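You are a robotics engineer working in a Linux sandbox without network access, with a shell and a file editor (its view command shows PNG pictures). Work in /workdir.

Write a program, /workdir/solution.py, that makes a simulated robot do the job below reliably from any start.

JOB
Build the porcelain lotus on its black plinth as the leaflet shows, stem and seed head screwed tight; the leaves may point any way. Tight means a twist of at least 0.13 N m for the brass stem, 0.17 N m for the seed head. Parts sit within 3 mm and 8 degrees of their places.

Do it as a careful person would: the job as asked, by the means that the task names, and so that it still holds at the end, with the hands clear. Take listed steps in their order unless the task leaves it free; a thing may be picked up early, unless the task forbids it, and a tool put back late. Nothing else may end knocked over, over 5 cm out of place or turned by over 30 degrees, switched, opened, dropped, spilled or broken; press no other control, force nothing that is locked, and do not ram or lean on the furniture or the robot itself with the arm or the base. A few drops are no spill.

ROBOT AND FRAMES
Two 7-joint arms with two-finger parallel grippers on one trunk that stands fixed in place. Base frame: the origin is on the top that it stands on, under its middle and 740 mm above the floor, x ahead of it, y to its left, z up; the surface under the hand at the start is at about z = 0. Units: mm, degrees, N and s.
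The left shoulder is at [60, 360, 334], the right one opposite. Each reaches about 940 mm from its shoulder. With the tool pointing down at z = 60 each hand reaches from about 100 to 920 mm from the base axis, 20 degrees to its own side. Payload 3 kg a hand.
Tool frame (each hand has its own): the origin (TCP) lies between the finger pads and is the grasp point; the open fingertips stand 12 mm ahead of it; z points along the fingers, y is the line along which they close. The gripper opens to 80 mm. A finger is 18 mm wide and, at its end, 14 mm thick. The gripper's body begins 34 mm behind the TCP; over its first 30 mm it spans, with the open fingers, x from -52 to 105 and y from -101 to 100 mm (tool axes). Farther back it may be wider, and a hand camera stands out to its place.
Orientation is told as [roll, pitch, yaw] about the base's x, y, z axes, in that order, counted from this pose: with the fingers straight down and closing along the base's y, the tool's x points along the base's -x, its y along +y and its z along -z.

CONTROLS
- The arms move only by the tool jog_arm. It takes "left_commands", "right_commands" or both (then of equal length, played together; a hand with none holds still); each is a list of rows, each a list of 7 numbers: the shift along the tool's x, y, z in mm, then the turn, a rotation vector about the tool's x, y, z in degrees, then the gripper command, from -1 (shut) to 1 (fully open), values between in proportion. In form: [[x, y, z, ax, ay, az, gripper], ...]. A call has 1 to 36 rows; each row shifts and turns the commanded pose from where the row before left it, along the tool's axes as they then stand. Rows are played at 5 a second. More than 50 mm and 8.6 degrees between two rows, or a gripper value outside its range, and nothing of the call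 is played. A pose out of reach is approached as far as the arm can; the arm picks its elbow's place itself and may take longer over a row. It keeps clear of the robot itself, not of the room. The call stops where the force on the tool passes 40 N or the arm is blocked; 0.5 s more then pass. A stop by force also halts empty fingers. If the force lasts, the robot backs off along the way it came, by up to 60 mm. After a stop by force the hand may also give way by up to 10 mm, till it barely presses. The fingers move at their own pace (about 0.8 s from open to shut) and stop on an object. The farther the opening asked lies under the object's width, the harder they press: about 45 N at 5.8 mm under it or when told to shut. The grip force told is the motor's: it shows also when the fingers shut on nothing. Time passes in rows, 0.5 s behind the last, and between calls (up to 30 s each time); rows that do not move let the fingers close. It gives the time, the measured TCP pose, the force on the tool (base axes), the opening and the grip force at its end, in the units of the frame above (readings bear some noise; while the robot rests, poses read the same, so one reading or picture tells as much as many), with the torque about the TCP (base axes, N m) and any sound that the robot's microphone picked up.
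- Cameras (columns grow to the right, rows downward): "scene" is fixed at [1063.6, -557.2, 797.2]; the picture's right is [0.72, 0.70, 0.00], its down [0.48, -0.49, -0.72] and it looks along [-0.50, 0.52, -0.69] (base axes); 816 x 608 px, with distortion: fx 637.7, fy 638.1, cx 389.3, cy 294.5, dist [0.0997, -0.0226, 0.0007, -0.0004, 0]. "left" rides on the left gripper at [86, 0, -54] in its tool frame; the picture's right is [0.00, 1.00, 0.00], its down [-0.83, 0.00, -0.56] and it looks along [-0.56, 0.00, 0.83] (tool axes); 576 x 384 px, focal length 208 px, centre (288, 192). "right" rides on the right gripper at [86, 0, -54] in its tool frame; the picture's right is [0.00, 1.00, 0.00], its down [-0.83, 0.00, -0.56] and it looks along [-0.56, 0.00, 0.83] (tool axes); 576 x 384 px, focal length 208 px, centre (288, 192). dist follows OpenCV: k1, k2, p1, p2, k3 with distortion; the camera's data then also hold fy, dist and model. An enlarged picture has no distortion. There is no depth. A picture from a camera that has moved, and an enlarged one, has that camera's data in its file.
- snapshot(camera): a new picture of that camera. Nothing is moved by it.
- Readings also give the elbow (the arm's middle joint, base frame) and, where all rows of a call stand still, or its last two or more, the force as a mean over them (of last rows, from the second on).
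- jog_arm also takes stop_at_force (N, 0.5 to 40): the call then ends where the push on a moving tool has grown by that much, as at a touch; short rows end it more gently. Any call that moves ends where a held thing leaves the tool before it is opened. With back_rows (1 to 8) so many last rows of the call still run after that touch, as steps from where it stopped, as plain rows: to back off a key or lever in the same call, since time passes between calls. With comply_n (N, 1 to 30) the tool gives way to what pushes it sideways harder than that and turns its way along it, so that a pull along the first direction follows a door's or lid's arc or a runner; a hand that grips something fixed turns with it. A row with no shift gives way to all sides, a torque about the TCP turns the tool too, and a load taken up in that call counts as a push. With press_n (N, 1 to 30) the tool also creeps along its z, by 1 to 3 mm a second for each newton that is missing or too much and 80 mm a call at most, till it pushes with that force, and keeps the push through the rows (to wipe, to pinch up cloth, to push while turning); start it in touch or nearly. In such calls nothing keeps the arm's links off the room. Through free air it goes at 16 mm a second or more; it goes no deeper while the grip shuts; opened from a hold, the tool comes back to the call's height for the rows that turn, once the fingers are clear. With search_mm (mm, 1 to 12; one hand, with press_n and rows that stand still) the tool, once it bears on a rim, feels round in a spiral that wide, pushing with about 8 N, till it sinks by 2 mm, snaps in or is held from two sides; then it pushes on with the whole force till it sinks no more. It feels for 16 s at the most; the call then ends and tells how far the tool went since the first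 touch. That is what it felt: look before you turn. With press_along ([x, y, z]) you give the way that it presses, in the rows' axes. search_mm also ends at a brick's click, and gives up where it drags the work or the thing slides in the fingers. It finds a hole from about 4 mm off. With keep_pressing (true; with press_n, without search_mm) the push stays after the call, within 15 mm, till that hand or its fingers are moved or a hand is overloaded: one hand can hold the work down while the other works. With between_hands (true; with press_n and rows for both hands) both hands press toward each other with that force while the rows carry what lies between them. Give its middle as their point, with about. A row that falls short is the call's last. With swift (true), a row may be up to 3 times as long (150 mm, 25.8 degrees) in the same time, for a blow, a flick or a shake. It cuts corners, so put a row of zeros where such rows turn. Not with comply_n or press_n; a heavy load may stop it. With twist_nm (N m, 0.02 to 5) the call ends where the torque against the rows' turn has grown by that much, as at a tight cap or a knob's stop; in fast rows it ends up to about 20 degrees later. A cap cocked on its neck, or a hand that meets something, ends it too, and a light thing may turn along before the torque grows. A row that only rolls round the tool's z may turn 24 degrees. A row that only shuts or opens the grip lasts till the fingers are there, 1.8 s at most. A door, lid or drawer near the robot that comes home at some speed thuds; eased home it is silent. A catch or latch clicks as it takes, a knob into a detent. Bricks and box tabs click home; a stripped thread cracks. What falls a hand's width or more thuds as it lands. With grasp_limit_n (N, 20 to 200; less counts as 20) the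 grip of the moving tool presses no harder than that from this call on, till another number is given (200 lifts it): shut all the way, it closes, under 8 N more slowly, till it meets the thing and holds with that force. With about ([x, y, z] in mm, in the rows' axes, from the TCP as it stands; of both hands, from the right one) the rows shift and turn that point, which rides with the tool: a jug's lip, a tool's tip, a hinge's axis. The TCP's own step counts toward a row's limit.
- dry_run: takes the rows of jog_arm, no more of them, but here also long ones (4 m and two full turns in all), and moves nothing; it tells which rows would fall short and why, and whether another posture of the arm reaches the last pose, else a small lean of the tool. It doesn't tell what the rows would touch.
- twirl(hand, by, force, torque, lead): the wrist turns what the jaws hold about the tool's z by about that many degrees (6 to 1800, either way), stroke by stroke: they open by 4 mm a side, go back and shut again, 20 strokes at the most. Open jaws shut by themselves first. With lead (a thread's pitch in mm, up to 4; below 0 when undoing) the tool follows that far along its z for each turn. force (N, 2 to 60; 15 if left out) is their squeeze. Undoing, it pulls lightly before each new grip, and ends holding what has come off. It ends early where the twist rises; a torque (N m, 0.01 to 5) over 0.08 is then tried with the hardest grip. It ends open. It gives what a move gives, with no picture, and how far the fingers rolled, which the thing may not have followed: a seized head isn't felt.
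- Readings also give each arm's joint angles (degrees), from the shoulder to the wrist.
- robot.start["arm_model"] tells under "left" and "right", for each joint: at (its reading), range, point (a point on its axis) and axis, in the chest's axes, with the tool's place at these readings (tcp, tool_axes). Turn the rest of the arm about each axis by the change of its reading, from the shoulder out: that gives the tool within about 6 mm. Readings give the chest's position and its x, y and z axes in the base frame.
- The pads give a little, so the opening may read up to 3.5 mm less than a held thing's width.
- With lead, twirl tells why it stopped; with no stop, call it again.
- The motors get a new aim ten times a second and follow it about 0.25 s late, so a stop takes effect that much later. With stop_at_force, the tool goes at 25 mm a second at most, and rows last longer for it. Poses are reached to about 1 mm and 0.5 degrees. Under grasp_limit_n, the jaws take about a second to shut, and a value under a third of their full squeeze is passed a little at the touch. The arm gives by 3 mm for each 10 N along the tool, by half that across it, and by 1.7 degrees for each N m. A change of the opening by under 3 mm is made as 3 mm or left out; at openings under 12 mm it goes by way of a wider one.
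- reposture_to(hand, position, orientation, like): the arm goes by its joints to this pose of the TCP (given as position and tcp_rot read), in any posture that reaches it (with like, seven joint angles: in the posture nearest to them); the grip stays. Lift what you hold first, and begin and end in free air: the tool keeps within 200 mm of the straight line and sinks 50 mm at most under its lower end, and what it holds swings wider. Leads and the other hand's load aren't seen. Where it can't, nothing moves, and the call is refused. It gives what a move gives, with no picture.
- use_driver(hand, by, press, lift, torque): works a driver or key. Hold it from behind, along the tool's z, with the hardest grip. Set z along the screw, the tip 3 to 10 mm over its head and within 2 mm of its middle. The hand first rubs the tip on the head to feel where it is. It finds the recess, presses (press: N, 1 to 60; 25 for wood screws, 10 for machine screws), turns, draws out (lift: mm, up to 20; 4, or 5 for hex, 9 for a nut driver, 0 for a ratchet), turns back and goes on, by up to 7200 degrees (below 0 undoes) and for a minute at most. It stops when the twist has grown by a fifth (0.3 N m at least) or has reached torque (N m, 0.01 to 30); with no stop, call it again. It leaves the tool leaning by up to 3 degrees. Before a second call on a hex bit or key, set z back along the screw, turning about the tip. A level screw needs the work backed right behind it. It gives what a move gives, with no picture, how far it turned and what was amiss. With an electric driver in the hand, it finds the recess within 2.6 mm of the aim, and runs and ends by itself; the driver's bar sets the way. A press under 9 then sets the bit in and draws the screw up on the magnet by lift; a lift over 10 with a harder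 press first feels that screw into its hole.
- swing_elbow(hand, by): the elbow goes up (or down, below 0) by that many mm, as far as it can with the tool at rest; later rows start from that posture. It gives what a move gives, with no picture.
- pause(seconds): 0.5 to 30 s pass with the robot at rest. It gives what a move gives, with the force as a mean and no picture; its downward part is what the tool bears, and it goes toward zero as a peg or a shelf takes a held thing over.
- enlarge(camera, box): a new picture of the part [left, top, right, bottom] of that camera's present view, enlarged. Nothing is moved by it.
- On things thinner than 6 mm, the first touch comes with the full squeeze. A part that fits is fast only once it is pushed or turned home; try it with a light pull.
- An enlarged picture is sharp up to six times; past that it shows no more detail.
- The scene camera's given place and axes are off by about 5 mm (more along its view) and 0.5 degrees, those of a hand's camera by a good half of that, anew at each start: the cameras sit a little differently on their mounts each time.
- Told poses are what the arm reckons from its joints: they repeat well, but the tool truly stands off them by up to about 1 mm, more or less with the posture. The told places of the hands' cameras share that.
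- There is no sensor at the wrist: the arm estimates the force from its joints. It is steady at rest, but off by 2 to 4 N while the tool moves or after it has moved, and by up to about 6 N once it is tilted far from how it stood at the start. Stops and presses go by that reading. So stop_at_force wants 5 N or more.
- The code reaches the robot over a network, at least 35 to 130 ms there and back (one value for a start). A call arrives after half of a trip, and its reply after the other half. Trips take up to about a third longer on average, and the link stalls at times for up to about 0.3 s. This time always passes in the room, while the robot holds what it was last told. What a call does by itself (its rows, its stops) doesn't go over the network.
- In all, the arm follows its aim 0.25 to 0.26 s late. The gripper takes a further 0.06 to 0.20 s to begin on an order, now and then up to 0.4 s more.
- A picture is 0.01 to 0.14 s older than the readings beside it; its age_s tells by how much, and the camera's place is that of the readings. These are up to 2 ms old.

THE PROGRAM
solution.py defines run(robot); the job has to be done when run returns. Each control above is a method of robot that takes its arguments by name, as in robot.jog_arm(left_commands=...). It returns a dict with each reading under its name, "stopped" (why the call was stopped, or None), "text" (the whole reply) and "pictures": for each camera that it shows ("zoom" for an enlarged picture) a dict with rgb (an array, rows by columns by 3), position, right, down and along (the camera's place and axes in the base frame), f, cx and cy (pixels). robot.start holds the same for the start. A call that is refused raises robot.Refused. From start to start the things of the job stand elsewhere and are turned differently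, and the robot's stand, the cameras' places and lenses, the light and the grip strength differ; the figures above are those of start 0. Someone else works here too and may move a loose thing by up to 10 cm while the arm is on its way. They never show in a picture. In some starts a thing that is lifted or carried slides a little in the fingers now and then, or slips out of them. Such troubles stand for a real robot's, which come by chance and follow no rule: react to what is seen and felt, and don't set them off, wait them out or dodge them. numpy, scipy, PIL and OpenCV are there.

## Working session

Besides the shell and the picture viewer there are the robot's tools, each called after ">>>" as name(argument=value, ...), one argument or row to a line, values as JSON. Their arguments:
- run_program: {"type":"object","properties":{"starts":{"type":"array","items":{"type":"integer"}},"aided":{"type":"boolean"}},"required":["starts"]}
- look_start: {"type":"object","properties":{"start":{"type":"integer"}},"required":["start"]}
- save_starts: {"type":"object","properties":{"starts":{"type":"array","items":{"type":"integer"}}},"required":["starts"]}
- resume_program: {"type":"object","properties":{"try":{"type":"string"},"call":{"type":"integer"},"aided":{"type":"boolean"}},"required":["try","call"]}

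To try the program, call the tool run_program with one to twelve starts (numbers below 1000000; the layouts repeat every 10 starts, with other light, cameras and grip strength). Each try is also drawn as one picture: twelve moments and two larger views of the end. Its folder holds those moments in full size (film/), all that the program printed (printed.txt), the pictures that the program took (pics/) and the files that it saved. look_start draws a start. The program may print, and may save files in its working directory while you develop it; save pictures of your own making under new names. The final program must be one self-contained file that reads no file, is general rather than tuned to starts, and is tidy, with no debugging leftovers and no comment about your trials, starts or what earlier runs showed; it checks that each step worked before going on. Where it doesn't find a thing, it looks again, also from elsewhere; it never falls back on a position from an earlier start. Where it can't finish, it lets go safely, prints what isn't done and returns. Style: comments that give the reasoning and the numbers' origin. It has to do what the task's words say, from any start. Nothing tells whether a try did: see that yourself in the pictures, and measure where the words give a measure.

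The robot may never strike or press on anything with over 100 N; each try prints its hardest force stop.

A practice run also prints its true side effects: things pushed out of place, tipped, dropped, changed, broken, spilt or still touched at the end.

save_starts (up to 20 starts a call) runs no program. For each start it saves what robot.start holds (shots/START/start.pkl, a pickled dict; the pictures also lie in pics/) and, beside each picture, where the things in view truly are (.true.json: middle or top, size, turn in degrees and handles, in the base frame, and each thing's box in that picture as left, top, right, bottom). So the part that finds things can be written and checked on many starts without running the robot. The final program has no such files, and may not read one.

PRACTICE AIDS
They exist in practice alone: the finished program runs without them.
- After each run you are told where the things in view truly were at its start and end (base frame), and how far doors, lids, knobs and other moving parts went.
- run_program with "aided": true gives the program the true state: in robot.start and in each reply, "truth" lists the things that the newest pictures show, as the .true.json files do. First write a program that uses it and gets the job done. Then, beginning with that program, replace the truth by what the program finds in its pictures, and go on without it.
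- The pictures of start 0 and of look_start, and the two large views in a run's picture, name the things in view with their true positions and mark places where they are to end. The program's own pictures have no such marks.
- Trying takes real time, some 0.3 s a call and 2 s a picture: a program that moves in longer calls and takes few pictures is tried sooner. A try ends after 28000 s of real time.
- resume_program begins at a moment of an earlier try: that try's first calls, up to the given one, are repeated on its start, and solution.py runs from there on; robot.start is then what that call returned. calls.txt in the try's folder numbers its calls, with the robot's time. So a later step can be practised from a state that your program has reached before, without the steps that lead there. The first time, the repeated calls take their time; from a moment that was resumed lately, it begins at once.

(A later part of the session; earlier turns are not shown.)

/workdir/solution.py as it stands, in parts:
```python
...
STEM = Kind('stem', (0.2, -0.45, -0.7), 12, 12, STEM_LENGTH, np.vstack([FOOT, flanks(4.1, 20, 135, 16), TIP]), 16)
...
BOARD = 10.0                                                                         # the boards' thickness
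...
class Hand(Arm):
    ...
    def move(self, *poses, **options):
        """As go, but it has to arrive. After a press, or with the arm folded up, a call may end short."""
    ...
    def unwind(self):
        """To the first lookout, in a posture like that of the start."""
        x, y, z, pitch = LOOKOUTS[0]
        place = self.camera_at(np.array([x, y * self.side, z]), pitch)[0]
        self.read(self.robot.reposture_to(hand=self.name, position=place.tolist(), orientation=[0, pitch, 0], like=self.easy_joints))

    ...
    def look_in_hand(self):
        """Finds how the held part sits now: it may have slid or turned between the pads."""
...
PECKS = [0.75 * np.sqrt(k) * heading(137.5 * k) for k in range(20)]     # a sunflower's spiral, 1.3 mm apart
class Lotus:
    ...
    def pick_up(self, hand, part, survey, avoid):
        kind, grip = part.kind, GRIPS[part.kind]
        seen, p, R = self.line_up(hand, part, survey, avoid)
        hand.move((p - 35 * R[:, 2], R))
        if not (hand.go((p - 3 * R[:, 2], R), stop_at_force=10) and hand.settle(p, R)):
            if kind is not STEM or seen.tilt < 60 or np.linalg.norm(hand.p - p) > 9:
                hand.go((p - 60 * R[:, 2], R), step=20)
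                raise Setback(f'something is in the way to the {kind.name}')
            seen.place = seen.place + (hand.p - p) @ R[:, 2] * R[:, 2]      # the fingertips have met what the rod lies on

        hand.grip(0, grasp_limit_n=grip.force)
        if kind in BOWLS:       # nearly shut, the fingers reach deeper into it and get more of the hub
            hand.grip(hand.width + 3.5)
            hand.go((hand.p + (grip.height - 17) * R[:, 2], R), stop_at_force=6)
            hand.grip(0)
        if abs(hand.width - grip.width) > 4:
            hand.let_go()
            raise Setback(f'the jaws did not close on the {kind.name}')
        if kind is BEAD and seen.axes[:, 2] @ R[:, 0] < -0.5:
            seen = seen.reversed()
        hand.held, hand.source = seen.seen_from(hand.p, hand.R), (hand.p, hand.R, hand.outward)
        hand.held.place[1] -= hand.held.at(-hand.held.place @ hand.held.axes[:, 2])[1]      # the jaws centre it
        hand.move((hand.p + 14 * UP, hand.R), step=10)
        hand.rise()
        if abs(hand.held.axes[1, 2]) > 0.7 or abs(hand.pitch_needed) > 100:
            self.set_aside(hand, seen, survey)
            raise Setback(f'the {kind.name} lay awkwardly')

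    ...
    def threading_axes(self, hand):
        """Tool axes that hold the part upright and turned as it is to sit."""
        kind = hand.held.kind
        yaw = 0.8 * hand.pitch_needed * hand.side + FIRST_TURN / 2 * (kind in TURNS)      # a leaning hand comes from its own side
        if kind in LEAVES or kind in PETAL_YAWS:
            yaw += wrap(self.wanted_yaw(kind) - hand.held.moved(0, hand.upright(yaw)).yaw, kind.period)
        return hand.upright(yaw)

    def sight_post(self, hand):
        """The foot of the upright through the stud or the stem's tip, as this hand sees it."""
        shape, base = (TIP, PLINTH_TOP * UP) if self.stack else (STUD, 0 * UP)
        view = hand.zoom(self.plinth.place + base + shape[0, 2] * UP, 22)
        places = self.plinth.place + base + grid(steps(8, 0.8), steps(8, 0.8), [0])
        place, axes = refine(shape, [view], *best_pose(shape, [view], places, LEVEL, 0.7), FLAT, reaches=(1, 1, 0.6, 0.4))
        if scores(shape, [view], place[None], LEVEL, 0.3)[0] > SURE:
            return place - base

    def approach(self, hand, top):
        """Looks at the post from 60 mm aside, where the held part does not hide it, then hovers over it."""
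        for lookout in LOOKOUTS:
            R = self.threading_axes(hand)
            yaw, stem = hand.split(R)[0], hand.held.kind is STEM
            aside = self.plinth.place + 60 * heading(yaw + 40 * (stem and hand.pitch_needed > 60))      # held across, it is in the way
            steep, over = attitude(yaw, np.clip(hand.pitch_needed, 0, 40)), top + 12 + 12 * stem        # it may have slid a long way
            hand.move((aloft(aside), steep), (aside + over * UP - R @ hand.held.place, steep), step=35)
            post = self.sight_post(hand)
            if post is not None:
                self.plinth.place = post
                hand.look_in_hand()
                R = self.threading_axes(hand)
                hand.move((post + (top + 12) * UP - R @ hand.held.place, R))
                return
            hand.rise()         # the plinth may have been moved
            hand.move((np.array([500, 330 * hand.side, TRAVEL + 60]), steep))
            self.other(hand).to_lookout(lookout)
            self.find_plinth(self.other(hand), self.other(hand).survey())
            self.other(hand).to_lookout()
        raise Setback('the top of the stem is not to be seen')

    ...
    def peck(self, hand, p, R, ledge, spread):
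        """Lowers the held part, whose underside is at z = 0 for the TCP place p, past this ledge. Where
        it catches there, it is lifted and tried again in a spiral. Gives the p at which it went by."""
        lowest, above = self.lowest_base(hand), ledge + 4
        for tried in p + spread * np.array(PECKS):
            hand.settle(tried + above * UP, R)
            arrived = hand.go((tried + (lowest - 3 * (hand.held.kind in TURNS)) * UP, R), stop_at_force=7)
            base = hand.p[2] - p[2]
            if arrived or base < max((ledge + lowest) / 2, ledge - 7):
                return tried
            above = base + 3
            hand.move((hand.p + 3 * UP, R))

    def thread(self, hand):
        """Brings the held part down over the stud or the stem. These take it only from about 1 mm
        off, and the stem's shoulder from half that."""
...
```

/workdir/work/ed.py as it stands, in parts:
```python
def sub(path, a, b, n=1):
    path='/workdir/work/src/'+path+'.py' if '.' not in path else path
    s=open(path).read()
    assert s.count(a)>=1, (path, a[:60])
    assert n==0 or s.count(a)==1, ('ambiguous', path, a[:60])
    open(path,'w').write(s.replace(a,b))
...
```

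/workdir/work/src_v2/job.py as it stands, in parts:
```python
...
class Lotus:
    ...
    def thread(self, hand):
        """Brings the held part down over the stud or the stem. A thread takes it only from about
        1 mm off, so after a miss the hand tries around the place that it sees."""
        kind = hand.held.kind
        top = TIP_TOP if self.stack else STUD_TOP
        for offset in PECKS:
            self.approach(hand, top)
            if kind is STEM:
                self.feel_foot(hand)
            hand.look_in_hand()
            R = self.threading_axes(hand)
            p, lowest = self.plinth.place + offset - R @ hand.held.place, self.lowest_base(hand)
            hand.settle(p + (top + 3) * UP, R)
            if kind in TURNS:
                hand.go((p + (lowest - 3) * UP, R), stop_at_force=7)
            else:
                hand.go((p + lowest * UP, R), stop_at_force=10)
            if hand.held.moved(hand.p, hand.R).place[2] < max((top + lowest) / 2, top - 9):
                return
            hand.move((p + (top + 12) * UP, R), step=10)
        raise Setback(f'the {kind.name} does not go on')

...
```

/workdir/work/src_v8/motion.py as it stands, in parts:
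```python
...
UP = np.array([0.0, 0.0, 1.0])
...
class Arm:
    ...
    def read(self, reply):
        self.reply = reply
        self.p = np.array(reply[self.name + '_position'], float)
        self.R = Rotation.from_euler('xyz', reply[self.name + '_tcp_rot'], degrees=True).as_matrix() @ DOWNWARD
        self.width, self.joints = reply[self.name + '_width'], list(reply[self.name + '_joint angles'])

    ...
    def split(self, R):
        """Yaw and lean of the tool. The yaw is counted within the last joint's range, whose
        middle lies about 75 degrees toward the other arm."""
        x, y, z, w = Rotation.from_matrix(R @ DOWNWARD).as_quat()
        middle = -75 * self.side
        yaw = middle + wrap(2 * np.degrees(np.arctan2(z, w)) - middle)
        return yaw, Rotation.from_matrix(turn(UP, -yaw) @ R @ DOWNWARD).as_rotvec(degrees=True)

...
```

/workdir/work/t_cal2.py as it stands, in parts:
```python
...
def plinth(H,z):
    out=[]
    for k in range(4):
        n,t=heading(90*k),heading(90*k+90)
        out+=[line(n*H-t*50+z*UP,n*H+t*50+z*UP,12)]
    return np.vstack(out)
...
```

```bash
cd /workdir/work; echo 3017; awk -F'[][]' '$2>35 && $2<82' ../runs/027_start3017/log.txt | cut -c1-250; echo 3012;  awk -F'[][]' '$2>105 && $2<125' ../runs/027_start3012/log.txt | cut -c1-250;  awk -F'[][]' '$2>185 && $2<200' ../runs/027_start3012/log.txt | cut -c1-250; awk -F'[][]' '$2>262' ../runs/027_start3012/log.txt | cut -c1-250
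```

```text
3017
[  37.4]   #12 recognise stem at [ 506.   -208.14   12.  ] 0.51 stem [ 449.08 -143.92   12.  ] ax [ 40.03 -40.91  -2.6 ] yaw 2.3 TRUE [512.0, -209.0, 14.0] yaw -136.0 tilt 90
[  37.4]   grasp right [ 526.07 -222.59   11.01] 134 [-0.  -2.6  0. ] out [0. 0. 0.]
[  46.2]   #13 line_up 0.54 stem [ 445.32 -141.22   12.  ] ax [ 39.79 -41.14  -2.6 ] yaw 2.0 TRUE [512.0, -209.0, 14.0] yaw -136.0 tilt 90
[  49.3]    jog pick_up right stopped in row 1 (right hand): the force on the tool changed [] [] [522.6, -220.6, 22.6] [0.8, 1.6, 2.8] 30.1
[  50.6] SETBACK in pick_up something is in the way to the stem
[  58.2]   #16 fit_plinth 0.77 plinth [469.84 -10.59   0.  ] ax [ 0.   0.  57.3] yaw -0.2 TRUE [470.0, -10.0, 21.0] yaw 90.0 tilt 0
[  58.2]   #16 fit_plinth 0.77 plinth [469.85 -10.52   0.  ] ax [ 0.   0.  57.3] yaw -0.2 TRUE [470.0, -10.0, 21.0] yaw 90.0 tilt 0
[  58.2]   #16 fit_plinth 0.77 plinth [469.84 -10.59   0.  ] ax [ 0.   0.  57.3] yaw -0.2 TRUE [470.0, -10.0, 21.0] yaw 90.0 tilt 0
[  65.4]   #18 recognise stem at [ 500.   -200.24   12.  ] 0.50 stem [ 447.92 -144.26   12.  ] ax [ 41.33 -39.59  -2.6 ] yaw 4.6 TRUE [512.0, -209.0, 14.0] yaw -136.0 tilt 90
[  65.4]   grasp right [ 505.76 -199.67   12.37] 136 [-0.  -2.6  0. ] out [0. 0. 0.]
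[  74.2]   #19 line_up 0.53 stem [ 447.19 -146.02   12.  ] ax [ 41.29 -39.64  -2.6 ] yaw 4.5 TRUE [512.0, -209.0, 14.0] yaw -136.0 tilt 90
[  76.5]    jog pick_up right stopped in row 1 (right hand): the force on the tool changed [] [] [505.7, -202.5, 40.5] [-0.1, 0.4, 2.0] 30.4
[  77.5] SETBACK in pick_up something is in the way to the stem
3012
[ 113.4]   #23 recognise stem at [462.    55.67  90.  ] 0.42 stem [475.8   13.62   0.  ] ax [-0.   0.  57.3] yaw 0.0 TRUE [468.0, 11.0, 121.0] yaw 29.0 tilt 0
[ 113.4]   grasp right [475.8   13.62 155.  ] 0 [-0. -0.  0.] out [0. 0. 0.]
[ 118.8]   #24 line_up 0.52 stem [476.04   9.59   0.  ] ax [-0.   0.  57.3] yaw 0.0 TRUE [468.0, 11.0, 121.0] yaw 29.0 tilt 0
[ 121.7]    jog pick_up right stopped in row 1 (right hand): the force on the tool changed [] [] [477.1, 9.7, 177.3] [-0.2, 0.1, 1.9] 30.2
[ 122.8] SETBACK in pick_up something is in the way to the stem
[ 186.5]   #40 recognise stem at [440.   295.93  12.  ] 0.61 stem [451.39 194.81  12.  ] ax [-3.07 57.15 -2.6 ] yaw -3.1 TRUE [444.0, 287.0, 22.0] yaw 8.0 tilt 83
[ 186.5]   grasp left [445.48 304.72  11.01] -87 [ 0.  -2.6  0. ] out [0. 0. 0.]
[ 194.0]   #41 line_up 0.40 stem [451.31 190.27  12.  ] ax [-2.83 57.17 -2.6 ] yaw -3.3 TRUE [444.0, 287.0, 22.0] yaw 8.0 tilt 83
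[ 197.2]    jog pick_up left stopped in row 1 (left hand): the force on the tool changed  [] [] [445.8, 301.4, 22.9] [1.2, -1.1, -0.7] 30.2
[ 198.4] SETBACK in pick_up something is in the way to the stem
[ 268.0]   #58 recognise stem at [442.   281.92  12.  ] 0.62 stem [451.04 195.99  13.04] ax [-4.29 57.05  3.16] yaw -1.7 TRUE [444.0, 287.0, 22.0] yaw 8.0 tilt 83
[ 268.0]   grasp left [442.82 305.29  23.1 ] -86 [-0.    3.16 -0.  ] out [0. 0. 0.]
[ 275.4]   #59 line_up 0.62 stem [451.47 195.13  13.04] ax [-4.95 56.99  3.16] yaw -1.0 TRUE [444.0, 287.0, 22.0] yaw 8.0 tilt 83
[ 284.0]     picked stem [-110.32    0.69    3.9 ] ax [57.29 -0.36 -0.06] yaw 83.7 w 7.2 25.8
[ 290.5]   #60 post [470.55  39.34   0.  ] plinth [470.98  40.24   0.  ]
[ 290.5]   #61 stem_in_hand 0.50 stem [422.08 167.41 100.68] ax [  3.15 -42.37  38.45] yaw 177.9 TRUE [428.0, 102.0, 163.0] yaw -159.0 tilt 46
[ 290.5]     held stem [-110.25   -0.16    5.18] ax [57.26  0.08 -2.18] yaw 84.1 w 7.2
[ 295.6]    jog feel_foot left stopped in row 1 (left hand): the force on the tool changed  [] [] [465.2, 41.2, 149.6] [-0.2, -1.4, -1.4] 7.2
[ 296.6]     felt stem [-108.48   -0.16    5.11] ax [57.26  0.08 -2.18] yaw 84.1
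[ 296.6]   #62 stem_in_hand 0.49 stem [469.98  39.77  49.99] ax [ 0.18  1.12 57.29] yaw 176.9 TRUE [471.0, 42.0, 140.0] yaw -153.0 tilt 1
[ 296.6]     held stem [-108.38    0.22    4.73] ax [57.2  -0.12 -3.39] yaw 83.9 w 7.2
[ 300.6]    jog thread left stopped in row 1 (left hand): the force on the tool changed  [] [] [470.9, 37.9, 149.7] [0.3, -1.8, -1.6] 7.2
[ 304.7]    jog thread left stopped in row 1 (left hand): the force on the tool changed  [] [] [469.9, 37.7, 149.4] [1.0, -2.6, -2.2] 7.2
[ 307.3]    jog thread left stopped in row 1 (left hand): the force on the tool changed  [] [] [470.7, 37.1, 149.3] [0.5, -2.5, -1.8] 7.2
[ 309.9]    jog thread left stopped in row 1 (left hand): the force on the tool changed  [] [] [471.1, 38.5, 149.5] [-0.8, -1.8, -0.6] 7.2
[ 313.4]    jog thread left stopped in row 1 (left hand): the force on the tool changed  [] [] [469.2, 37.5, 149.2] [-1.1, -2.1, -2.3] 7.2
[ 316.0]    jog thread left stopped in row 1 (left hand): the force on the tool changed  [] [] [472.7, 36.9, 149.1] [-0.3, -2.6, -2.4] 7.2
[ 319.4]    jog thread left stopped in row 1 (left hand): the force on the tool changed  [] [] [470.7, 39.8, 149.1] [-0.1, -1.5, -3.3] 7.2
[ 323.5]    jog thread left stopped in row 1 (left hand): the force on the tool changed  [] [] [469.6, 36.1, 149.0] [-0.4, -1.3, -3.1] 7.2
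[ 326.1]    jog thread left stopped in row 1 (left hand): the held thing left the tool;  [] [] [473.0, 38.6, 141.1] [-0.6, -1.1, -3.2] 0.0
[ 326.1] SETBACK in thread the stem slipped out
[ 334.2]   #65 fit_plinth 0.73 plinth [470.93  40.39   0.  ] ax [ 0.   0.  57.3] yaw 1.1 TRUE [471.0, 39.0, 21.0] yaw 91.0 tilt 0
[ 334.2]   #65 fit_plinth 0.73 plinth [470.93  40.38   0.  ] ax [ 0.   0.  57.3] yaw 1.1 TRUE [471.0, 39.0, 21.0] yaw 91.0 tilt 0
[ 334.2]   #65 fit_plinth 0.73 plinth [470.93  40.39   0.  ] ax [ 0.   0.  57.3] yaw 1.1 TRUE [471.0, 39.0, 21.0] yaw 91.0 tilt 0
[ 341.4]   #67 recognise stem at [526.   176.72  12.  ] 0.33 stem [489.54  77.49  22.  ] ax [20.85 53.3  -2.6 ] yaw -3.6 TRUE [514.0, 148.0, 29.0] yaw 133.0 tilt 100
[ 346.4]   #69 recognise stem at [500.   100.72  12.  ] 0.38 stem [482.33  39.5   30.66] ax [ 17.99  53.08 -11.89] yaw -0.8 TRUE [514.0, 148.0, 29.0] yaw 133.0 tilt 100
[ 346.4]   grasp left [512.42 128.3   14.86] -109 [ -0.   -11.98  -0.  ] out [0. 0. 0.]
[ 354.5]   #70 line_up 0.30 stem [481.1   43.38  30.66] ax [ 18.13  53.03 -11.89] yaw -1.0 TRUE [514.0, 148.0, 29.0] yaw 133.0 tilt 100
[ 354.5] SETBACK in line_up the stem is no longer where it was
[ 362.1] CYCLE stem FAILED TRUE [444.0, 287.0, 22.0] yaw 8.0 tilt 83 est tilt 93 | something is in the way to the stem | something is in the way to the stem | something is in the way to the stem | the stem slipped out | the stem is no longer where it
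[ 362.1] END
```

```bash
cd /workdir/work; echo 3011; awk -F'[][]' '$2>280' ../runs/027_start3011/log.txt | cut -c1-230 | grep -v " turn " | head -70
```

```text
3011
[ 280.6]    jog  right stopped in row 10 (right hand): the arm was blocked (hand on [] [] [395.3, -226.8, 117.8] [-5.6, -0.2, -2.1] 7.3
[ 280.6]   placing: the right hand did not get through: stopped in row 10 (right hand): the arm was blocked (hand on something outside); the commanded pose is now the measured one
[ 289.7]    jog put_back right stopped in row 1 (right hand): the force on the tool changed [] [] [479.8, -51.7, 106.0] [-5.3, -0.2, 0.8] 7.3
[ 297.6] == 0 stem elbows [[167.1, -361.1, 643.0], [162.0, 355.0, 644.0]]
[ 297.6]   #43 fit_plinth 0.73 plinth [476.95 -10.21   0.  ] ax [ 0.   0.  57.3] yaw 1.2 TRUE [478.0, -14.0, 21.0] yaw 91.0 tilt 0
[ 297.6]   #43 fit_plinth 0.44 plinth [477.   -13.47   0.  ] ax [ 0.   0.  57.3] yaw 1.2 TRUE [478.0, -14.0, 21.0] yaw 91.0 tilt 0
[ 297.6]   #43 fit_plinth 0.73 plinth [476.95 -10.21   0.  ] ax [ 0.   0.  57.3] yaw 1.2 TRUE [478.0, -14.0, 21.0] yaw 91.0 tilt 0
[ 306.3]   #45 recognise stem at [474.   -39.02  90.  ] 0.62 stem [476.56 -47.63  30.  ] ax [ 0.  -0.  57.3] yaw 0.0 TRUE [476.0, -48.0, 121.0] yaw -154.0 tilt 0
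[ 306.3]   grasp right [476.56 -47.63 185.  ] 0 [0. 0. 0.] out [0. 0. 0.]
[ 312.0]   #46 line_up 0.64 stem [478.08 -48.21  30.  ] ax [ 0.  -0.  57.3] yaw 0.0 TRUE [476.0, -48.0, 121.0] yaw -154.0 tilt 0
[ 321.3]     picked stem [ -0.15  -0.27 154.4 ] ax [  0.1   0.1 -57.3] yaw 89.9 w 7.9 22.8
[ 322.9]   #47 post [478.76 -13.39   0.  ] plinth [476.95 -10.21   0.  ]
[ 322.9]   #48 stem_in_hand 0.59 stem [532.03  11.95  65.25] ax [ 0.33  0.29 57.29] yaw 22.6 TRUE [531.0, 12.0, 156.0] yaw -131.0 tilt 0
[ 322.9]     held stem [  1.02   0.2  154.4 ] ax [ -0.38  -0.07 -57.3 ] yaw 29.4 w 7.9
[ 327.7]    jog feel_foot right stopped in row 1 (right hand): the force on the tool changed [] [] [477.8, -6.6, 195.2] [0.3, 1.6, 1.4] 7.9
[ 328.7]     felt stem [  1.02   0.2  154.2 ] ax [ -0.38  -0.07 -57.3 ] yaw 29.4
[ 328.7]   #49 stem_in_hand 0.59 stem [476.54 -13.74  48.98] ax [ 1.14  0.1  57.29] yaw 22.5 TRUE [477.0, -14.0, 140.0] yaw -131.0 tilt 1
[ 328.7]     held stem [  2.84   0.25 154.18] ax [ -1.06  -0.09 -57.29] yaw 19.9 w 7.9
[ 333.1]    jog thread right stopped in row 1 (right hand): the force on the tool changed [] [] [481.4, -12.4, 194.9] [-0.1, 1.7, 0.8] 7.9
[ 337.6]    jog thread right stopped in row 1 (right hand): the force on the tool changed [] [] [480.7, -11.3, 194.7] [0.3, 1.1, -1.0] 7.9
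[ 341.1]    jog thread right stopped in row 1 (right hand): the force on the tool changed [] [] [481.3, -13.5, 194.3] [0.2, 0.7, 0.1] 7.9
[ 343.9]    jog thread right stopped in row 1 (right hand): the force on the tool changed [] [] [482.6, -11.8, 194.4] [-0.3, 0.2, -0.7] 7.9
[ 348.3]    jog thread right stopped in row 1 (right hand): the force on the tool changed [] [] [479.7, -12.6, 194.1] [-0.3, 1.4, 0.2] 7.9
[ 352.8]    jog thread right stopped in row 1 (right hand): the force on the tool changed [] [] [482.7, -13.4, 194.1] [-0.6, 1.0, -0.1] 7.9
[ 356.5]    jog thread right stopped in row 1 (right hand): the force on the tool changed [] [] [482.0, -10.7, 194.0] [0.6, 1.0, -0.4] 7.9
[ 360.9]    jog thread right stopped in row 1 (right hand): the force on the tool changed [] [] [480.3, -13.9, 193.9] [-0.1, 0.7, 0.1] 7.9
[ 365.4]    jog thread right stopped in row 1 (right hand): the force on the tool changed [] [] [483.9, -11.2, 193.5] [0.0, 1.0, 0.8] 7.9
[ 368.2]    jog thread right stopped in row 1 (right hand): the force on the tool changed [] [] [479.6, -12.0, 193.4] [0.8, 0.7, 1.2] 7.9
[ 371.1]    jog thread right stopped in row 1 (right hand): the force on the tool changed [] [] [483.2, -14.3, 193.3] [0.4, 1.4, 0.3] 7.9
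[ 375.5]    jog thread right stopped in row 1 (right hand): the force on the tool changed [] [] [482.5, -10.1, 193.2] [-0.1, 0.0, 0.0] 7.9
[ 379.8]   threaded base [476.48 -14.53  31.81] lowest 35.0 tcp [478.8 -14.1 186. ] 23 [ 0.1 -0.2 -0. ] [0.7, 1.7, -1.4]
[ 388.7]   #50 fit_plinth 0.75 plinth [478.01 -14.87   0.  ] ax [ 0.   0.  57.3] yaw 1.0 TRUE [478.0, -14.0, 21.0] yaw 91.0 tilt 0
[ 388.7]   #50 fit_plinth 0.75 plinth [478.01 -14.87   0.  ] ax [ 0.   0.  57.3] yaw 1.0 TRUE [478.0, -14.0, 21.0] yaw 91.0 tilt 0
[ 388.7]   #50 fit_plinth 0.75 plinth [478.01 -14.87   0.  ] ax [ 0.   0.  57.3] yaw 1.0 TRUE [478.0, -14.0, 21.0] yaw 91.0 tilt 0
[ 393.7]    jog hold_plinth left stopped in row 8 (left hand): the force on the tool changed  [] [] [475.1, 13.9, 42.2] [6.2, -2.9, -4.8] 68.0
[ 395.5]   hold left [477.3  13.2  42.3] [5.8, -2.4, 20.7]
[ 405.9]   #51 look_at 0.66 stem [464.44  -8.59  34.84] ax [ 0.   0.  57.3] yaw 0.0 TRUE [463.0, -10.0, 121.0] yaw -175.0 tilt 0
[ 417.1]   #52 look_at 0.69 stem [466.65  -2.95  34.04] ax [ 0.   0.  57.3] yaw 0.0 TRUE [466.0, -4.0, 121.0] yaw -38.0 tilt 0
[ 428.0]   #53 look_at 0.68 stem [467.08  -0.56  33.23] ax [ 0.   0.  57.3] yaw 0.0 TRUE [466.0, -1.0, 121.0] yaw 86.0 tilt 0
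[ 439.3]   #54 look_at 0.68 stem [468.98   1.41  32.42] ax [ 0.   0.  57.3] yaw 0.0 TRUE [468.0, 1.0, 121.0] yaw -151.0 tilt 0
[ 450.4]   #55 look_at 0.70 stem [467.29   3.21  31.61] ax [ 0.   0.  57.3] yaw 0.0 TRUE [467.0, 3.0, 121.0] yaw -26.0 tilt 0
[ 460.6]   #56 look_at 0.69 stem [465.84   4.19  30.81] ax [ 0.   0.  57.3] yaw 0.0 TRUE [466.0, 4.0, 121.0] yaw 100.0 tilt 0
[ 469.7]   #57 look_at 0.68 stem [466.97   3.26  30.  ] ax [ 0.   0.  57.3] yaw 0.0 TRUE [467.0, 3.0, 121.0] yaw -134.0 tilt 0
[ 484.2]    jog tighten_foot right stopped in row 1 (right hand): the force on the tool changed [] [] [471.5, -17.2, 45.7] [-4.2, -3.4, -0.4] 35.9
[ 484.2] SETBACK in tighten_foot the right hand did not get through: stopped in row 1 (right hand): the force on the tool changed by as much as was asked; the commanded pose now lies on the row's line, as far along as the tool got
[ 502.2] ALL inspect lotus_plin:21/91/0 brass_stem:121/-134/0
[ 502.2]   #58 fit_plinth 0.75 plinth [478.77 -11.49   0.  ] ax [ 0.   0.  57.3] yaw 1.3 TRUE [479.0, -14.0, 21.0] yaw 91.0 tilt 0
[ 502.2]   #58 fit_plinth 0.75 plinth [478.77 -11.48   0.  ] ax [ 0.   0.  57.3] yaw 1.3 TRUE [479.0, -14.0, 21.0] yaw 91.0 tilt 0
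[ 502.2]   #58 fit_plinth 0.75 plinth [478.77 -11.49   0.  ] ax [ 0.   0.  57.3] yaw 1.3 TRUE [479.0, -14.0, 21.0] yaw 91.0 tilt 0
[ 502.2]   #58 inspect 0.16 stem [480.5  -11.49  29.83] ax [ 0.   0.  57.3] yaw 0.0 TRUE [467.0, 3.0, 121.0] yaw -134.0 tilt 0
[ 506.9] ALL inspect lotus_plin:21/91/0 brass_stem:121/-134/0
[ 506.9]   #59 fit_plinth 0.78 plinth [477.26 -14.04   0.  ] ax [ 0.   0.  57.3] yaw 1.1 TRUE [479.0, -14.0, 21.0] yaw 91.0 tilt 0
[ 506.9]   #59 fit_plinth 0.78 plinth [477.26 -14.03   0.  ] ax [ 0.   0.  57.3] yaw 1.1 TRUE [479.0, -14.0, 21.0] yaw 91.0 tilt 0
[ 506.9]   #59 fit_plinth 0.78 plinth [477.26 -14.04   0.  ] ax [ 0.   0.  57.3] yaw 1.1 TRUE [479.0, -14.0, 21.0] yaw 91.0 tilt 0
[ 506.9]   #59 inspect 0.28 stem [475.57 -14.04  36.08] ax [ 0.   0.  57.3] yaw 0.0 TRUE [467.0, 3.0, 121.0] yaw -134.0 tilt 0
[ 509.4]   #62 fit_plinth 0.74 plinth [477.29 -10.34   0.  ] ax [ 0.   0.  57.3] yaw 1.2 TRUE [479.0, -14.0, 21.0] yaw 91.0 tilt 0
[ 509.4]   #62 fit_plinth 0.74 plinth [477.29 -10.34   0.  ] ax [ 0.   0.  57.3] yaw 1.2 TRUE [479.0, -14.0, 21.0] yaw 91.0 tilt 0
[ 509.4]   #62 fit_plinth 0.74 plinth [477.29 -10.34   0.  ] ax [ 0.   0.  57.3] yaw 1.2 TRUE [479.0, -14.0, 21.0] yaw 91.0 tilt 0
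[ 517.6]   #64 recognise stem at [464.   -22.61  90.  ] 0.56 stem [465.91   3.4   30.  ] ax [ 0.  -0.  57.3] yaw -0.0 TRUE [467.0, 3.0, 121.0] yaw -134.0 tilt 0
[ 517.6]   grasp left [465.91   3.4  185.  ] 0 [0. 0. 0.] out [0. 0. 0.]
[ 521.9]   #65 line_up 0.57 stem [466.32   3.2   30.  ] ax [ 0.  -0.  57.3] yaw -0.0 TRUE [467.0, 3.0, 121.0] yaw -134.0 tilt 0
[ 531.1]     picked stem [  1.07  -0.27 155.2 ] ax [ -0.4    0.1  -57.29] yaw -27.9 w 7.9 23.3
[ 532.6]   #66 post [477.31 -14.56   0.  ] plinth [477.29 -10.34   0.  ]
[ 532.6]   #67 stem_in_hand 0.56 stem [531.84  12.79  65.61] ax [ 0.63 -0.04 57.29] yaw 22.3 TRUE [534.0, 13.0, 156.0] yaw -112.0 tilt 1
[ 532.6]     held stem [  1.27   0.58 155.19] ax [ -0.47  -0.21 -57.29] yaw 10.6 w 7.9
[ 537.1]    jog feel_foot left stopped in row 1 (left hand): the force on the tool changed  [] [] [477.0, -8.9, 195.9] [2.5, 2.2, 0.6] 7.9
[ 538.3]     felt stem [  1.27   0.58 154.9 ] ax [ -0.47  -0.21 -57.29] yaw 10.6
[ 538.3]   #68 stem_in_hand 0.58 stem [476.54 -15.06  49.05] ax [ 0.78 -0.09 57.29] yaw 22.3 TRUE [479.0, -15.0, 139.0] yaw -113.0 tilt 1
[ 538.3]     held stem [  1.66   0.86 154.89] ax [ -0.61  -0.32 -57.29] yaw 91.2 w 7.9
[ 541.1]    jog thread left stopped in row 1 (left hand): the force on the tool changed  [] [] [478.3, -14.2, 190.3] [-1.0, 3.6, 0.3] 7.9
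```

```bash
cd /workdir/work; cat > st_peck.py <<'EOF'
import glob,re,collections
C=collections.defaultdict(list)
for f in sorted(glob.glob('../runs/02[0-7]_start*/log.txt')):
    st=int(re.search(r'start(\d+)',f).group(1))
    if st>=1000: continue
    step=None;n=0
    for l in open(f):
        m=re.search(r'== (\d+) (.*) elbows',l)
        if m: step=m.group(2); n=0
        if 'jog thread' in l and 'force on the tool changed' in l: n+=1
        if 'threaded base' in l: C[step].append(n); n=0
for k,v in C.items(): print(k, sorted(v))
EOF
python3 st_peck.py; for s in 3010 3011 3012 3014 3015; do awk '/jog thread/{n++} /threaded base/{printf "%d(%s) ", n, $0 ~ /\[ *-?[0-9.]+ +[89][0-9]\./ ? "x":"u"; n=0}' ../runs/027_start$s/log.txt; echo; done; grep -h "threaded base" ../runs/027_start301[0145]/log.txt | cut -c1-170
```

```text
stem [1, 1, 1, 1, 1, 1, 1, 1, 1, 1, 1, 1, 1, 1, 1, 1, 1, 1, 1, 1, 1, 1, 1, 1, 1, 1, 1, 3, 3, 4]
bead [0, 0, 0, 0, 0, 0, 0, 0, 0, 0, 0, 0, 0, 0, 0, 0, 0, 0, 0, 0, 0, 0, 0, 0, 0, 0, 0, 0, 0, 0, 0, 0, 0, 0, 0, 0, 0, 0, 0, 0, 0, 0, 0, 0, 0, 0, 0, 0, 0, 0, 0, 0, 0, 0, 0, 0, 0, 0, 0, 0, 0, 0, 0, 0, 0, 0, 0, 1, 1, 1, 1, 1, 1, 1, 1, 1, 2, 2, 2, 2, 2, 2, 2, 3, 4, 5, 6, 6, 8, 11]
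large leaf [0, 0, 0, 0, 0, 0, 0, 0, 0, 0, 0, 0, 0, 0, 0, 0, 0, 0, 0, 0, 0, 0, 0, 0, 0, 0, 0, 0, 1, 1, 1, 2, 30]
small leaf [0, 0, 0, 0, 0, 0, 0, 0, 0, 0, 0, 0, 0, 0, 0, 0, 0, 0, 0, 0, 0, 0, 0, 0, 1, 1, 1, 1, 61, 74, 79]
sepal ring [0, 0, 0, 0, 0, 0, 0, 0, 0, 0, 0, 0, 0, 0, 0, 0, 0, 0, 0, 0, 0, 0, 0, 0, 1, 1, 3, 5, 12]
widest ring [0, 0, 0, 0, 0, 0, 0, 0, 0, 0, 0, 0, 0, 0, 0, 1, 1, 1, 1, 1, 1, 1, 1, 1, 1, 1, 3, 4]
wide ring [0, 0, 0, 0, 0, 0, 0, 0, 0, 0, 0, 0, 0, 0, 0, 0, 0, 0, 0, 0, 0, 0, 0, 0, 1, 2, 2, 20]
narrow ring [0, 0, 0, 0, 0, 0, 0, 0, 0, 0, 0, 1, 1, 1, 1, 1, 1, 1, 1, 1, 1, 1, 1, 2, 3, 3, 4]
smallest ring [0, 0, 0, 0, 0, 0, 0, 0, 0, 0, 0, 0, 0, 0, 0, 0, 0, 0, 0, 0, 0, 0, 0, 0, 2, 8, 9]
seed head [0, 1, 1, 1, 1, 1, 1, 1, 1, 1, 1, 1, 1, 1, 1, 1, 1, 1, 1, 1, 1, 1, 1, 2, 2]
1(x) 1(u) 1(x) 1(u) 
2(x) 12(x) 4(x) 12(u) 1(u) 
1(x) 1(u) 
0(x) 0(x) 1(u) 3(x) 
1(x) 1(u) 1(x) 1(u) 
[  82.4]   threaded base [468.7   -9.39  34.38] lowest 35.0 tcp [473.7 -15.5 129. ] -53 [ 0.28 94.    0.  ] [2.3, 0.5, -2.7]
[ 142.2]   threaded base [471.21 -12.2   35.56] lowest 35.0 tcp [473.1 -11.  190. ] 23 [-0.  -0.2 -0. ] [-1.5, -1.2, 1.2]
[ 200.0]   threaded base [472.12 -10.11  34.79] lowest 35.0 tcp [474.9 -13.4 111.8] -52 [ 0.49 93.39  0.  ] [1.8, -2.4, 1.2]
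[ 253.4]   threaded base [474.06 -12.81  35.54] lowest 35.0 tcp [475.3 -11.7 190.3] 24 [-0.  -0.5  0. ] [-1.1, -2.1, -1.2]
[  83.2]   threaded base [470.73  -9.97  34.69] lowest 35.0 tcp [468.6  -8.  112.5] -45 [ 0.51 85.31 -0.  ] [-6.2, 1.0, 2.8]
[ 192.0]   threaded base [472.57  -8.25  37.74] lowest 35.0 tcp [480.5 -17.4 120.4] -47 [ 0.48 86.61 -0.  ] [-6.3, -0.4, -0.8]
[ 269.2]   threaded base [477.42 -14.08  34.7 ] lowest 35.0 tcp [480.4 -18.2 111.1] -51 [ 0.18 91.8   0.  ] [-6.6, 0.4, -1.1]
[ 379.8]   threaded base [476.48 -14.53  31.81] lowest 35.0 tcp [478.8 -14.1 186. ] 23 [ 0.1 -0.2 -0. ] [0.7, 1.7, -1.4]
[ 541.1]   threaded base [476.59 -13.67  35.41] lowest 35.0 tcp [478.3 -14.2 190.3] 22 [ 0.1 -0.1  0. ] [-1.0, 3.6, 0.3]
[  71.5]   threaded base [468.51  -9.5   31.67] lowest 35.0 tcp [474.2 -16.5 120.7] -51 [ 0.83 92.75  0.  ] [2.2, 4.5, 0.3]
[ 136.7]   threaded base [469.42  -9.4   31.29] lowest 35.0 tcp [474.1 -15.1 122.6] -50 [ 0.4  91.68  0.  ] [0.9, 4.5, -1.6]
[ 193.1]   threaded base [468.21 -11.67  34.93] lowest 35.0 tcp [469.8 -10.  190.8] 23 [-0.1  0.2 -0. ] [0.2, 0.7, 0.3]
[ 257.4]   threaded base [466.83  -7.19  34.8 ] lowest 35.0 tcp [470.7 -11.2 129.2] -50 [ 0.24 91.49 -0.  ] [-0.7, 6.7, 0.7]
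[  75.8]   threaded base [469.57 -10.42  34.94] lowest 35.0 tcp [472.9 -13.9 114.8] -50 [-0.08 90.9   0.  ] [-3.1, -0.9, -0.1]
[ 160.5]   threaded base [469.29 -12.01  35.02] lowest 35.0 tcp [471.  -11.5 188.9] 23 [ 0.1  0.3 -0. ] [-1.6, -1.4, -1.4]
[ 218.9]   threaded base [467.65 -12.11  34.96] lowest 35.0 tcp [474.3 -19.6 115.3] -49 [ 0.05 90.09 -0.  ] [-2.3, -0.8, 1.1]
[ 285.7]   threaded base [469.78 -13.34  35.27] lowest 35.0 tcp [470.7 -13.5 188.9] 23 [ 0.2 -0.4 -0. ] [-3.8, -3.2, -1.3]
```

```bash
cd /workdir/work; cat > st_peck.py <<'EOF'
import glob,re,sys
for f in sorted(glob.glob('../runs/0*_start*/log.txt')):
    if int(f.split('/')[2][:3])<int(sys.argv[1]): continue
    st=int(re.search(r'start(\d+)',f).group(1))
    if 1000<=st<4000: continue
    step=None;n=0
    for l in open(f):
        m=re.search(r'== (\d+) (.*) elbows',l)
        if m: step=m.group(2); n=0
        if 'jog thread' in l and 'force on the tool changed' in l: n+=1
        if 'threaded base' in l:
            if n>4: print(f.split('/')[2],step,n,l[:9])
            n=0
EOF
python3 st_peck.py 20
```

```text
020_start50 smallest ring 9 [ 584.6] 
020_start51 large leaf 30 [ 373.0] 
020_start51 smallest ring 8 [ 721.6] 
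020_start53 small leaf 79 [ 749.8] 
020_start54 wide ring 20 [ 605.2] 
020_start55 small leaf 74 [ 708.0] 
020_start56 bead 6 [ 228.4] 
020_start57 small leaf 61 [ 586.6] 
020_start57 bead 11 [ 675.6] 
020_start58 sepal ring 12 [ 474.9] 
020_start59 sepal ring 5 [ 449.7] 
022_start77 bead 5 [ 231.7] 
026_start97 bead 6 [ 410.3] 
026_start98 bead 8 [ 341.1] 
```

```bash
cd /workdir/work; ls ../runs/026_start93 ../runs/026_start93/film | head -40; cat ../runs/026_start93/printed.txt | head; tail -3 ../runs/026_start93/calls.txt; tail -5 ../runs/026_start93/log.txt | cut -c1-400
```

```text
../runs/026_start93:
calls.txt
film
film.png
log.pkl
log.txt
pics
printed.txt
solution.py

../runs/026_start93/film:
00_0s.png
01_32s.png
02_69s.png
03_94s.png
04_136s.png
05_190s.png
06_268s.png
07_373s.png
08_514s.png
09_601s.png
10_703s.png
11_797s.png
the sepal ring is no longer where it was
624 794.9 s jog_arm
625 795.4 s enlarge
626 797.2 s jog_arm
[ 794.9]   #156 fit_plinth 0.69 plinth [468.95 -10.33   0.  ] ax [ 0.   0.  57.3] yaw 89.1 TRUE [470.0, -10.0, 21.0] yaw 89.0 tilt 0
[ 794.9]   #156 fit_plinth 0.69 plinth [468.95 -10.33   0.  ] ax [ 0.   0.  57.3] yaw -0.9 TRUE [470.0, -10.0, 21.0] yaw 89.0 tilt 0
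[ 794.9]   #156 fit_plinth 0.69 plinth [468.95 -10.33   0.  ] ax [ 0.   0.  57.3] yaw 89.1 TRUE [470.0, -10.0, 21.0] yaw 89.0 tilt 0
[ 794.9]   #156 inspect 0.73 seed head [469.37 -10.33 200.02] ax [ 0.   0.  57.3] yaw 35.8 TRUE [470.0, -10.0, 213.0] yaw 139.0 tilt 0
[ 797.2] END
```

```bash
cd /workdir/work; cat > e15.py <<'EOF'
from ed import *
sub('job', "np.linalg.norm(hand.p - p) > 9:", "np.linalg.norm(hand.p - p) > BOARD + 4:")
sub('job', """    def sight_post(self, hand):""", '''    def aim(self, hand):
        """The tool pose that would stand the held part, as it sits now, on the table under the post."""
        hand.look_in_hand()
        R = self.threading_axes(hand)
        return self.plinth.place - R @ hand.held.place, R

    def sight_post(self, hand):''')
sub('job', """                hand.look_in_hand()
                R = self.threading_axes(hand)
                hand.move((post + (top + 12) * UP - R @ hand.held.place, R))
""", """                p, R = self.aim(hand)
                hand.move((p + (top + 12) * UP, R))
""")
sub('job', """            hand.look_in_hand()
            R = self.threading_axes(hand)
            p = self.plinth.place - R @ hand.held.place
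            passed""", """            p, R = self.aim(hand)
            passed""")
sub('job', """        for tried in p + spread * np.array(PECKS):
            hand.settle""", """        for offset in PECKS:
            tried = p + spread * offset
            hand.settle""")
sub('job', """            above = base + 3
            hand.move((hand.p + 3 * UP, R))
""", """            above = base + 3
            hand.move((hand.p + 3 * UP, R))
            if hand.held.kind is STEM:      # each touch swings it a little between the pads
                p, R = self.aim(hand)
""")
sub('hand', "in a posture like that of the start.", "in a posture like the one that the arm was handed over in.")
s=open('src/motion.py').read()
open('src/motion.py','w').write('''"""Builds the porcelain lotus on its plinth, with the two hand cameras as its only eyes.

Each part goes through the same steps: it is found by its colour in a survey of the table, its
outline is fitted in two enlarged views, the hand on its side picks it up, looks how it sits in the
fingers and threads it on, and a view from the side tells whether it reached its seat. The stem and
the seed head are then screwed down while the other hand holds the plinth. Whatever goes wrong on
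the way is a Setback: the hands are cleared, and the part is looked for anew.

Lengths are in mm and angles in degrees; places and axes are in the base frame unless stated.
"""
'''+s)
EOF
python3 e15.py; ./build.sh final; awk 'length>130{print FILENAME": "FNR": "length}' ../solution.py; grep -n "print(" ../solution.py; grep -n -i "start\b\|run \|trial\|tried\|earlier\|debug" ../solution.py | cut -c1-170; python3 -m pyflakes ../solution.py 2>&1 | head
```

```text
1490 ../../solution.py
../solution.py: 610: 137
../solution.py: 803: 133
../solution.py: 1019: 136
../solution.py: 1021: 135
../solution.py: 1189: 135
../solution.py: 1190: 133
../solution.py: 1222: 132
1298:                print(mishap)
1338:        print(f'The {kind.name} may be left turned by {error:.0f} degrees')
1452:                print(mishap)
1474:                print(mishap)
1488:        print('Stopped:', reason)
1489:        print('Not done:', ', '.join(kind.name for kind in ORDER[len(lotus.stack):]))
53:        self.read(robot.start)
91:            start, (yaw0, lean0), (yaw1, lean1) = p, self.split(R), self.split(goal_R)
94:            count = int(max(np.linalg.norm(goal_p - start) / step, angle / swing)) + 1
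96:                next_p = start + f * (goal_p - start)
220:        step = np.sqrt(np.maximum(across - 2 * (xx + yy - across), 0))     # only edges that run our way
580:    """The middles of the patches of about this size and place; larger ones have run together with others."""
766:        told = View(robot.start['pictures'][name], self.mount)
1082:            cost += 300 * sum(abs(wrap(yaw - tried)) < 25 and np.linalg.norm(p - where) < 30 for where, tried in avoid)
1092:        hand.opening, tried = GRIPS[part.kind].opening, list(avoid)
1095:            p, R, out = self.choose_grasp(hand, part, survey, tried)
1226:        it catches there, it is lifted and tried again in a spiral. Gives the p at which it went by."""
1229:            tried = p + spread * offset
1230:            hand.settle(tried + above * UP, R)
1231:            arrived = hand.go((tried + (lowest - 3 * (hand.held.kind in TURNS)) * UP, R), stop_at_force=7)
1234:                return tried
python3.13: No module named pyflakes
```

```bash
cd /workdir/work; awk 'length>122{print FNR": "$0}' ../solution.py
```

```text
300:     return np.vstack([hub(height), circle(9.15, 1, cap=-1, side=1), circle(4.5, 1, cap=-1), flanks(9.15, 1, height - 1, 6)])
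379: TOPS = np.float32([0, BOARD, 0, 0] + [max(BOARD + kind.top * (kind is not STEM) for kind in KINDS if kind.colour == colour)
610:         places = near * [1, 1, 0] + grid(steps(42, 1.5), steps(42, 1.5), [0, BOARD, PLINTH_TOP])    # one view tells little along the rod
723:     pivot, axes = refine(shape, [view], *best_pose(shape, [view], pivots, swings, 1), R[:, 2] if across else (), was.axes.T[:2])
803:         self.read(self.robot.reposture_to(hand=self.name, position=place.tolist(), orientation=[0, pitch, 0], like=self.easy_joints))
991:         plinth = max((Part(PLINTH, *refine(PLINTH.shape, [view], *guess, FLAT, UP, (4, 3, 2, 1.5, 1, 1))) for guess in guesses),
1019:                      if (spot.mean(0) - self.plinth.place)[1] * hand.side > -20 and not self.on_flower(spot[0], surveys[hand].view.eye)]
1021:                 spots.append((0, self.plinth.at(self.level + 22) + [[0, -45, 0], [0, 45, 0]], self.hands[LOOKOUTS.index(lookout) % 2]))
1042:         facing = np.degrees(np.arctan2(-part.axes[1, 2], -part.axes[0, 2]))     # the yaw at which its top is toward the camera
1050:             return [(cost, part.at(22 if kind is SEED_HEAD and way % 180 == 0 else kind.top / 2) + max(4.5, pitch / 6) * UP,
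1164:         yaw = 0.8 * hand.pitch_needed * hand.side + FIRST_TURN / 2 * (kind in TURNS)      # a leaning hand comes from its own side
1189:             aside = self.plinth.place + 60 * heading(yaw + 40 * (stem and hand.pitch_needed > 60))      # held across, it is in the way
1190:             steep, over = attitude(yaw, np.clip(hand.pitch_needed, 0, 40)), top + 12 + 12 * stem        # it may have slid a long way
1222:         return max(self.level, tops + 4 - body[radius > kind.size, 2].min(), TIP_TOP + 4 - body[radius < 6, 2].min(initial=TIP_TOP))
1352:         hand.move(*[(self.plinth.at(z) + r * heading(yaw), attitude(yaw, 69)) for r, z in ((150, 170), (95, 80), (near, 49))])
```

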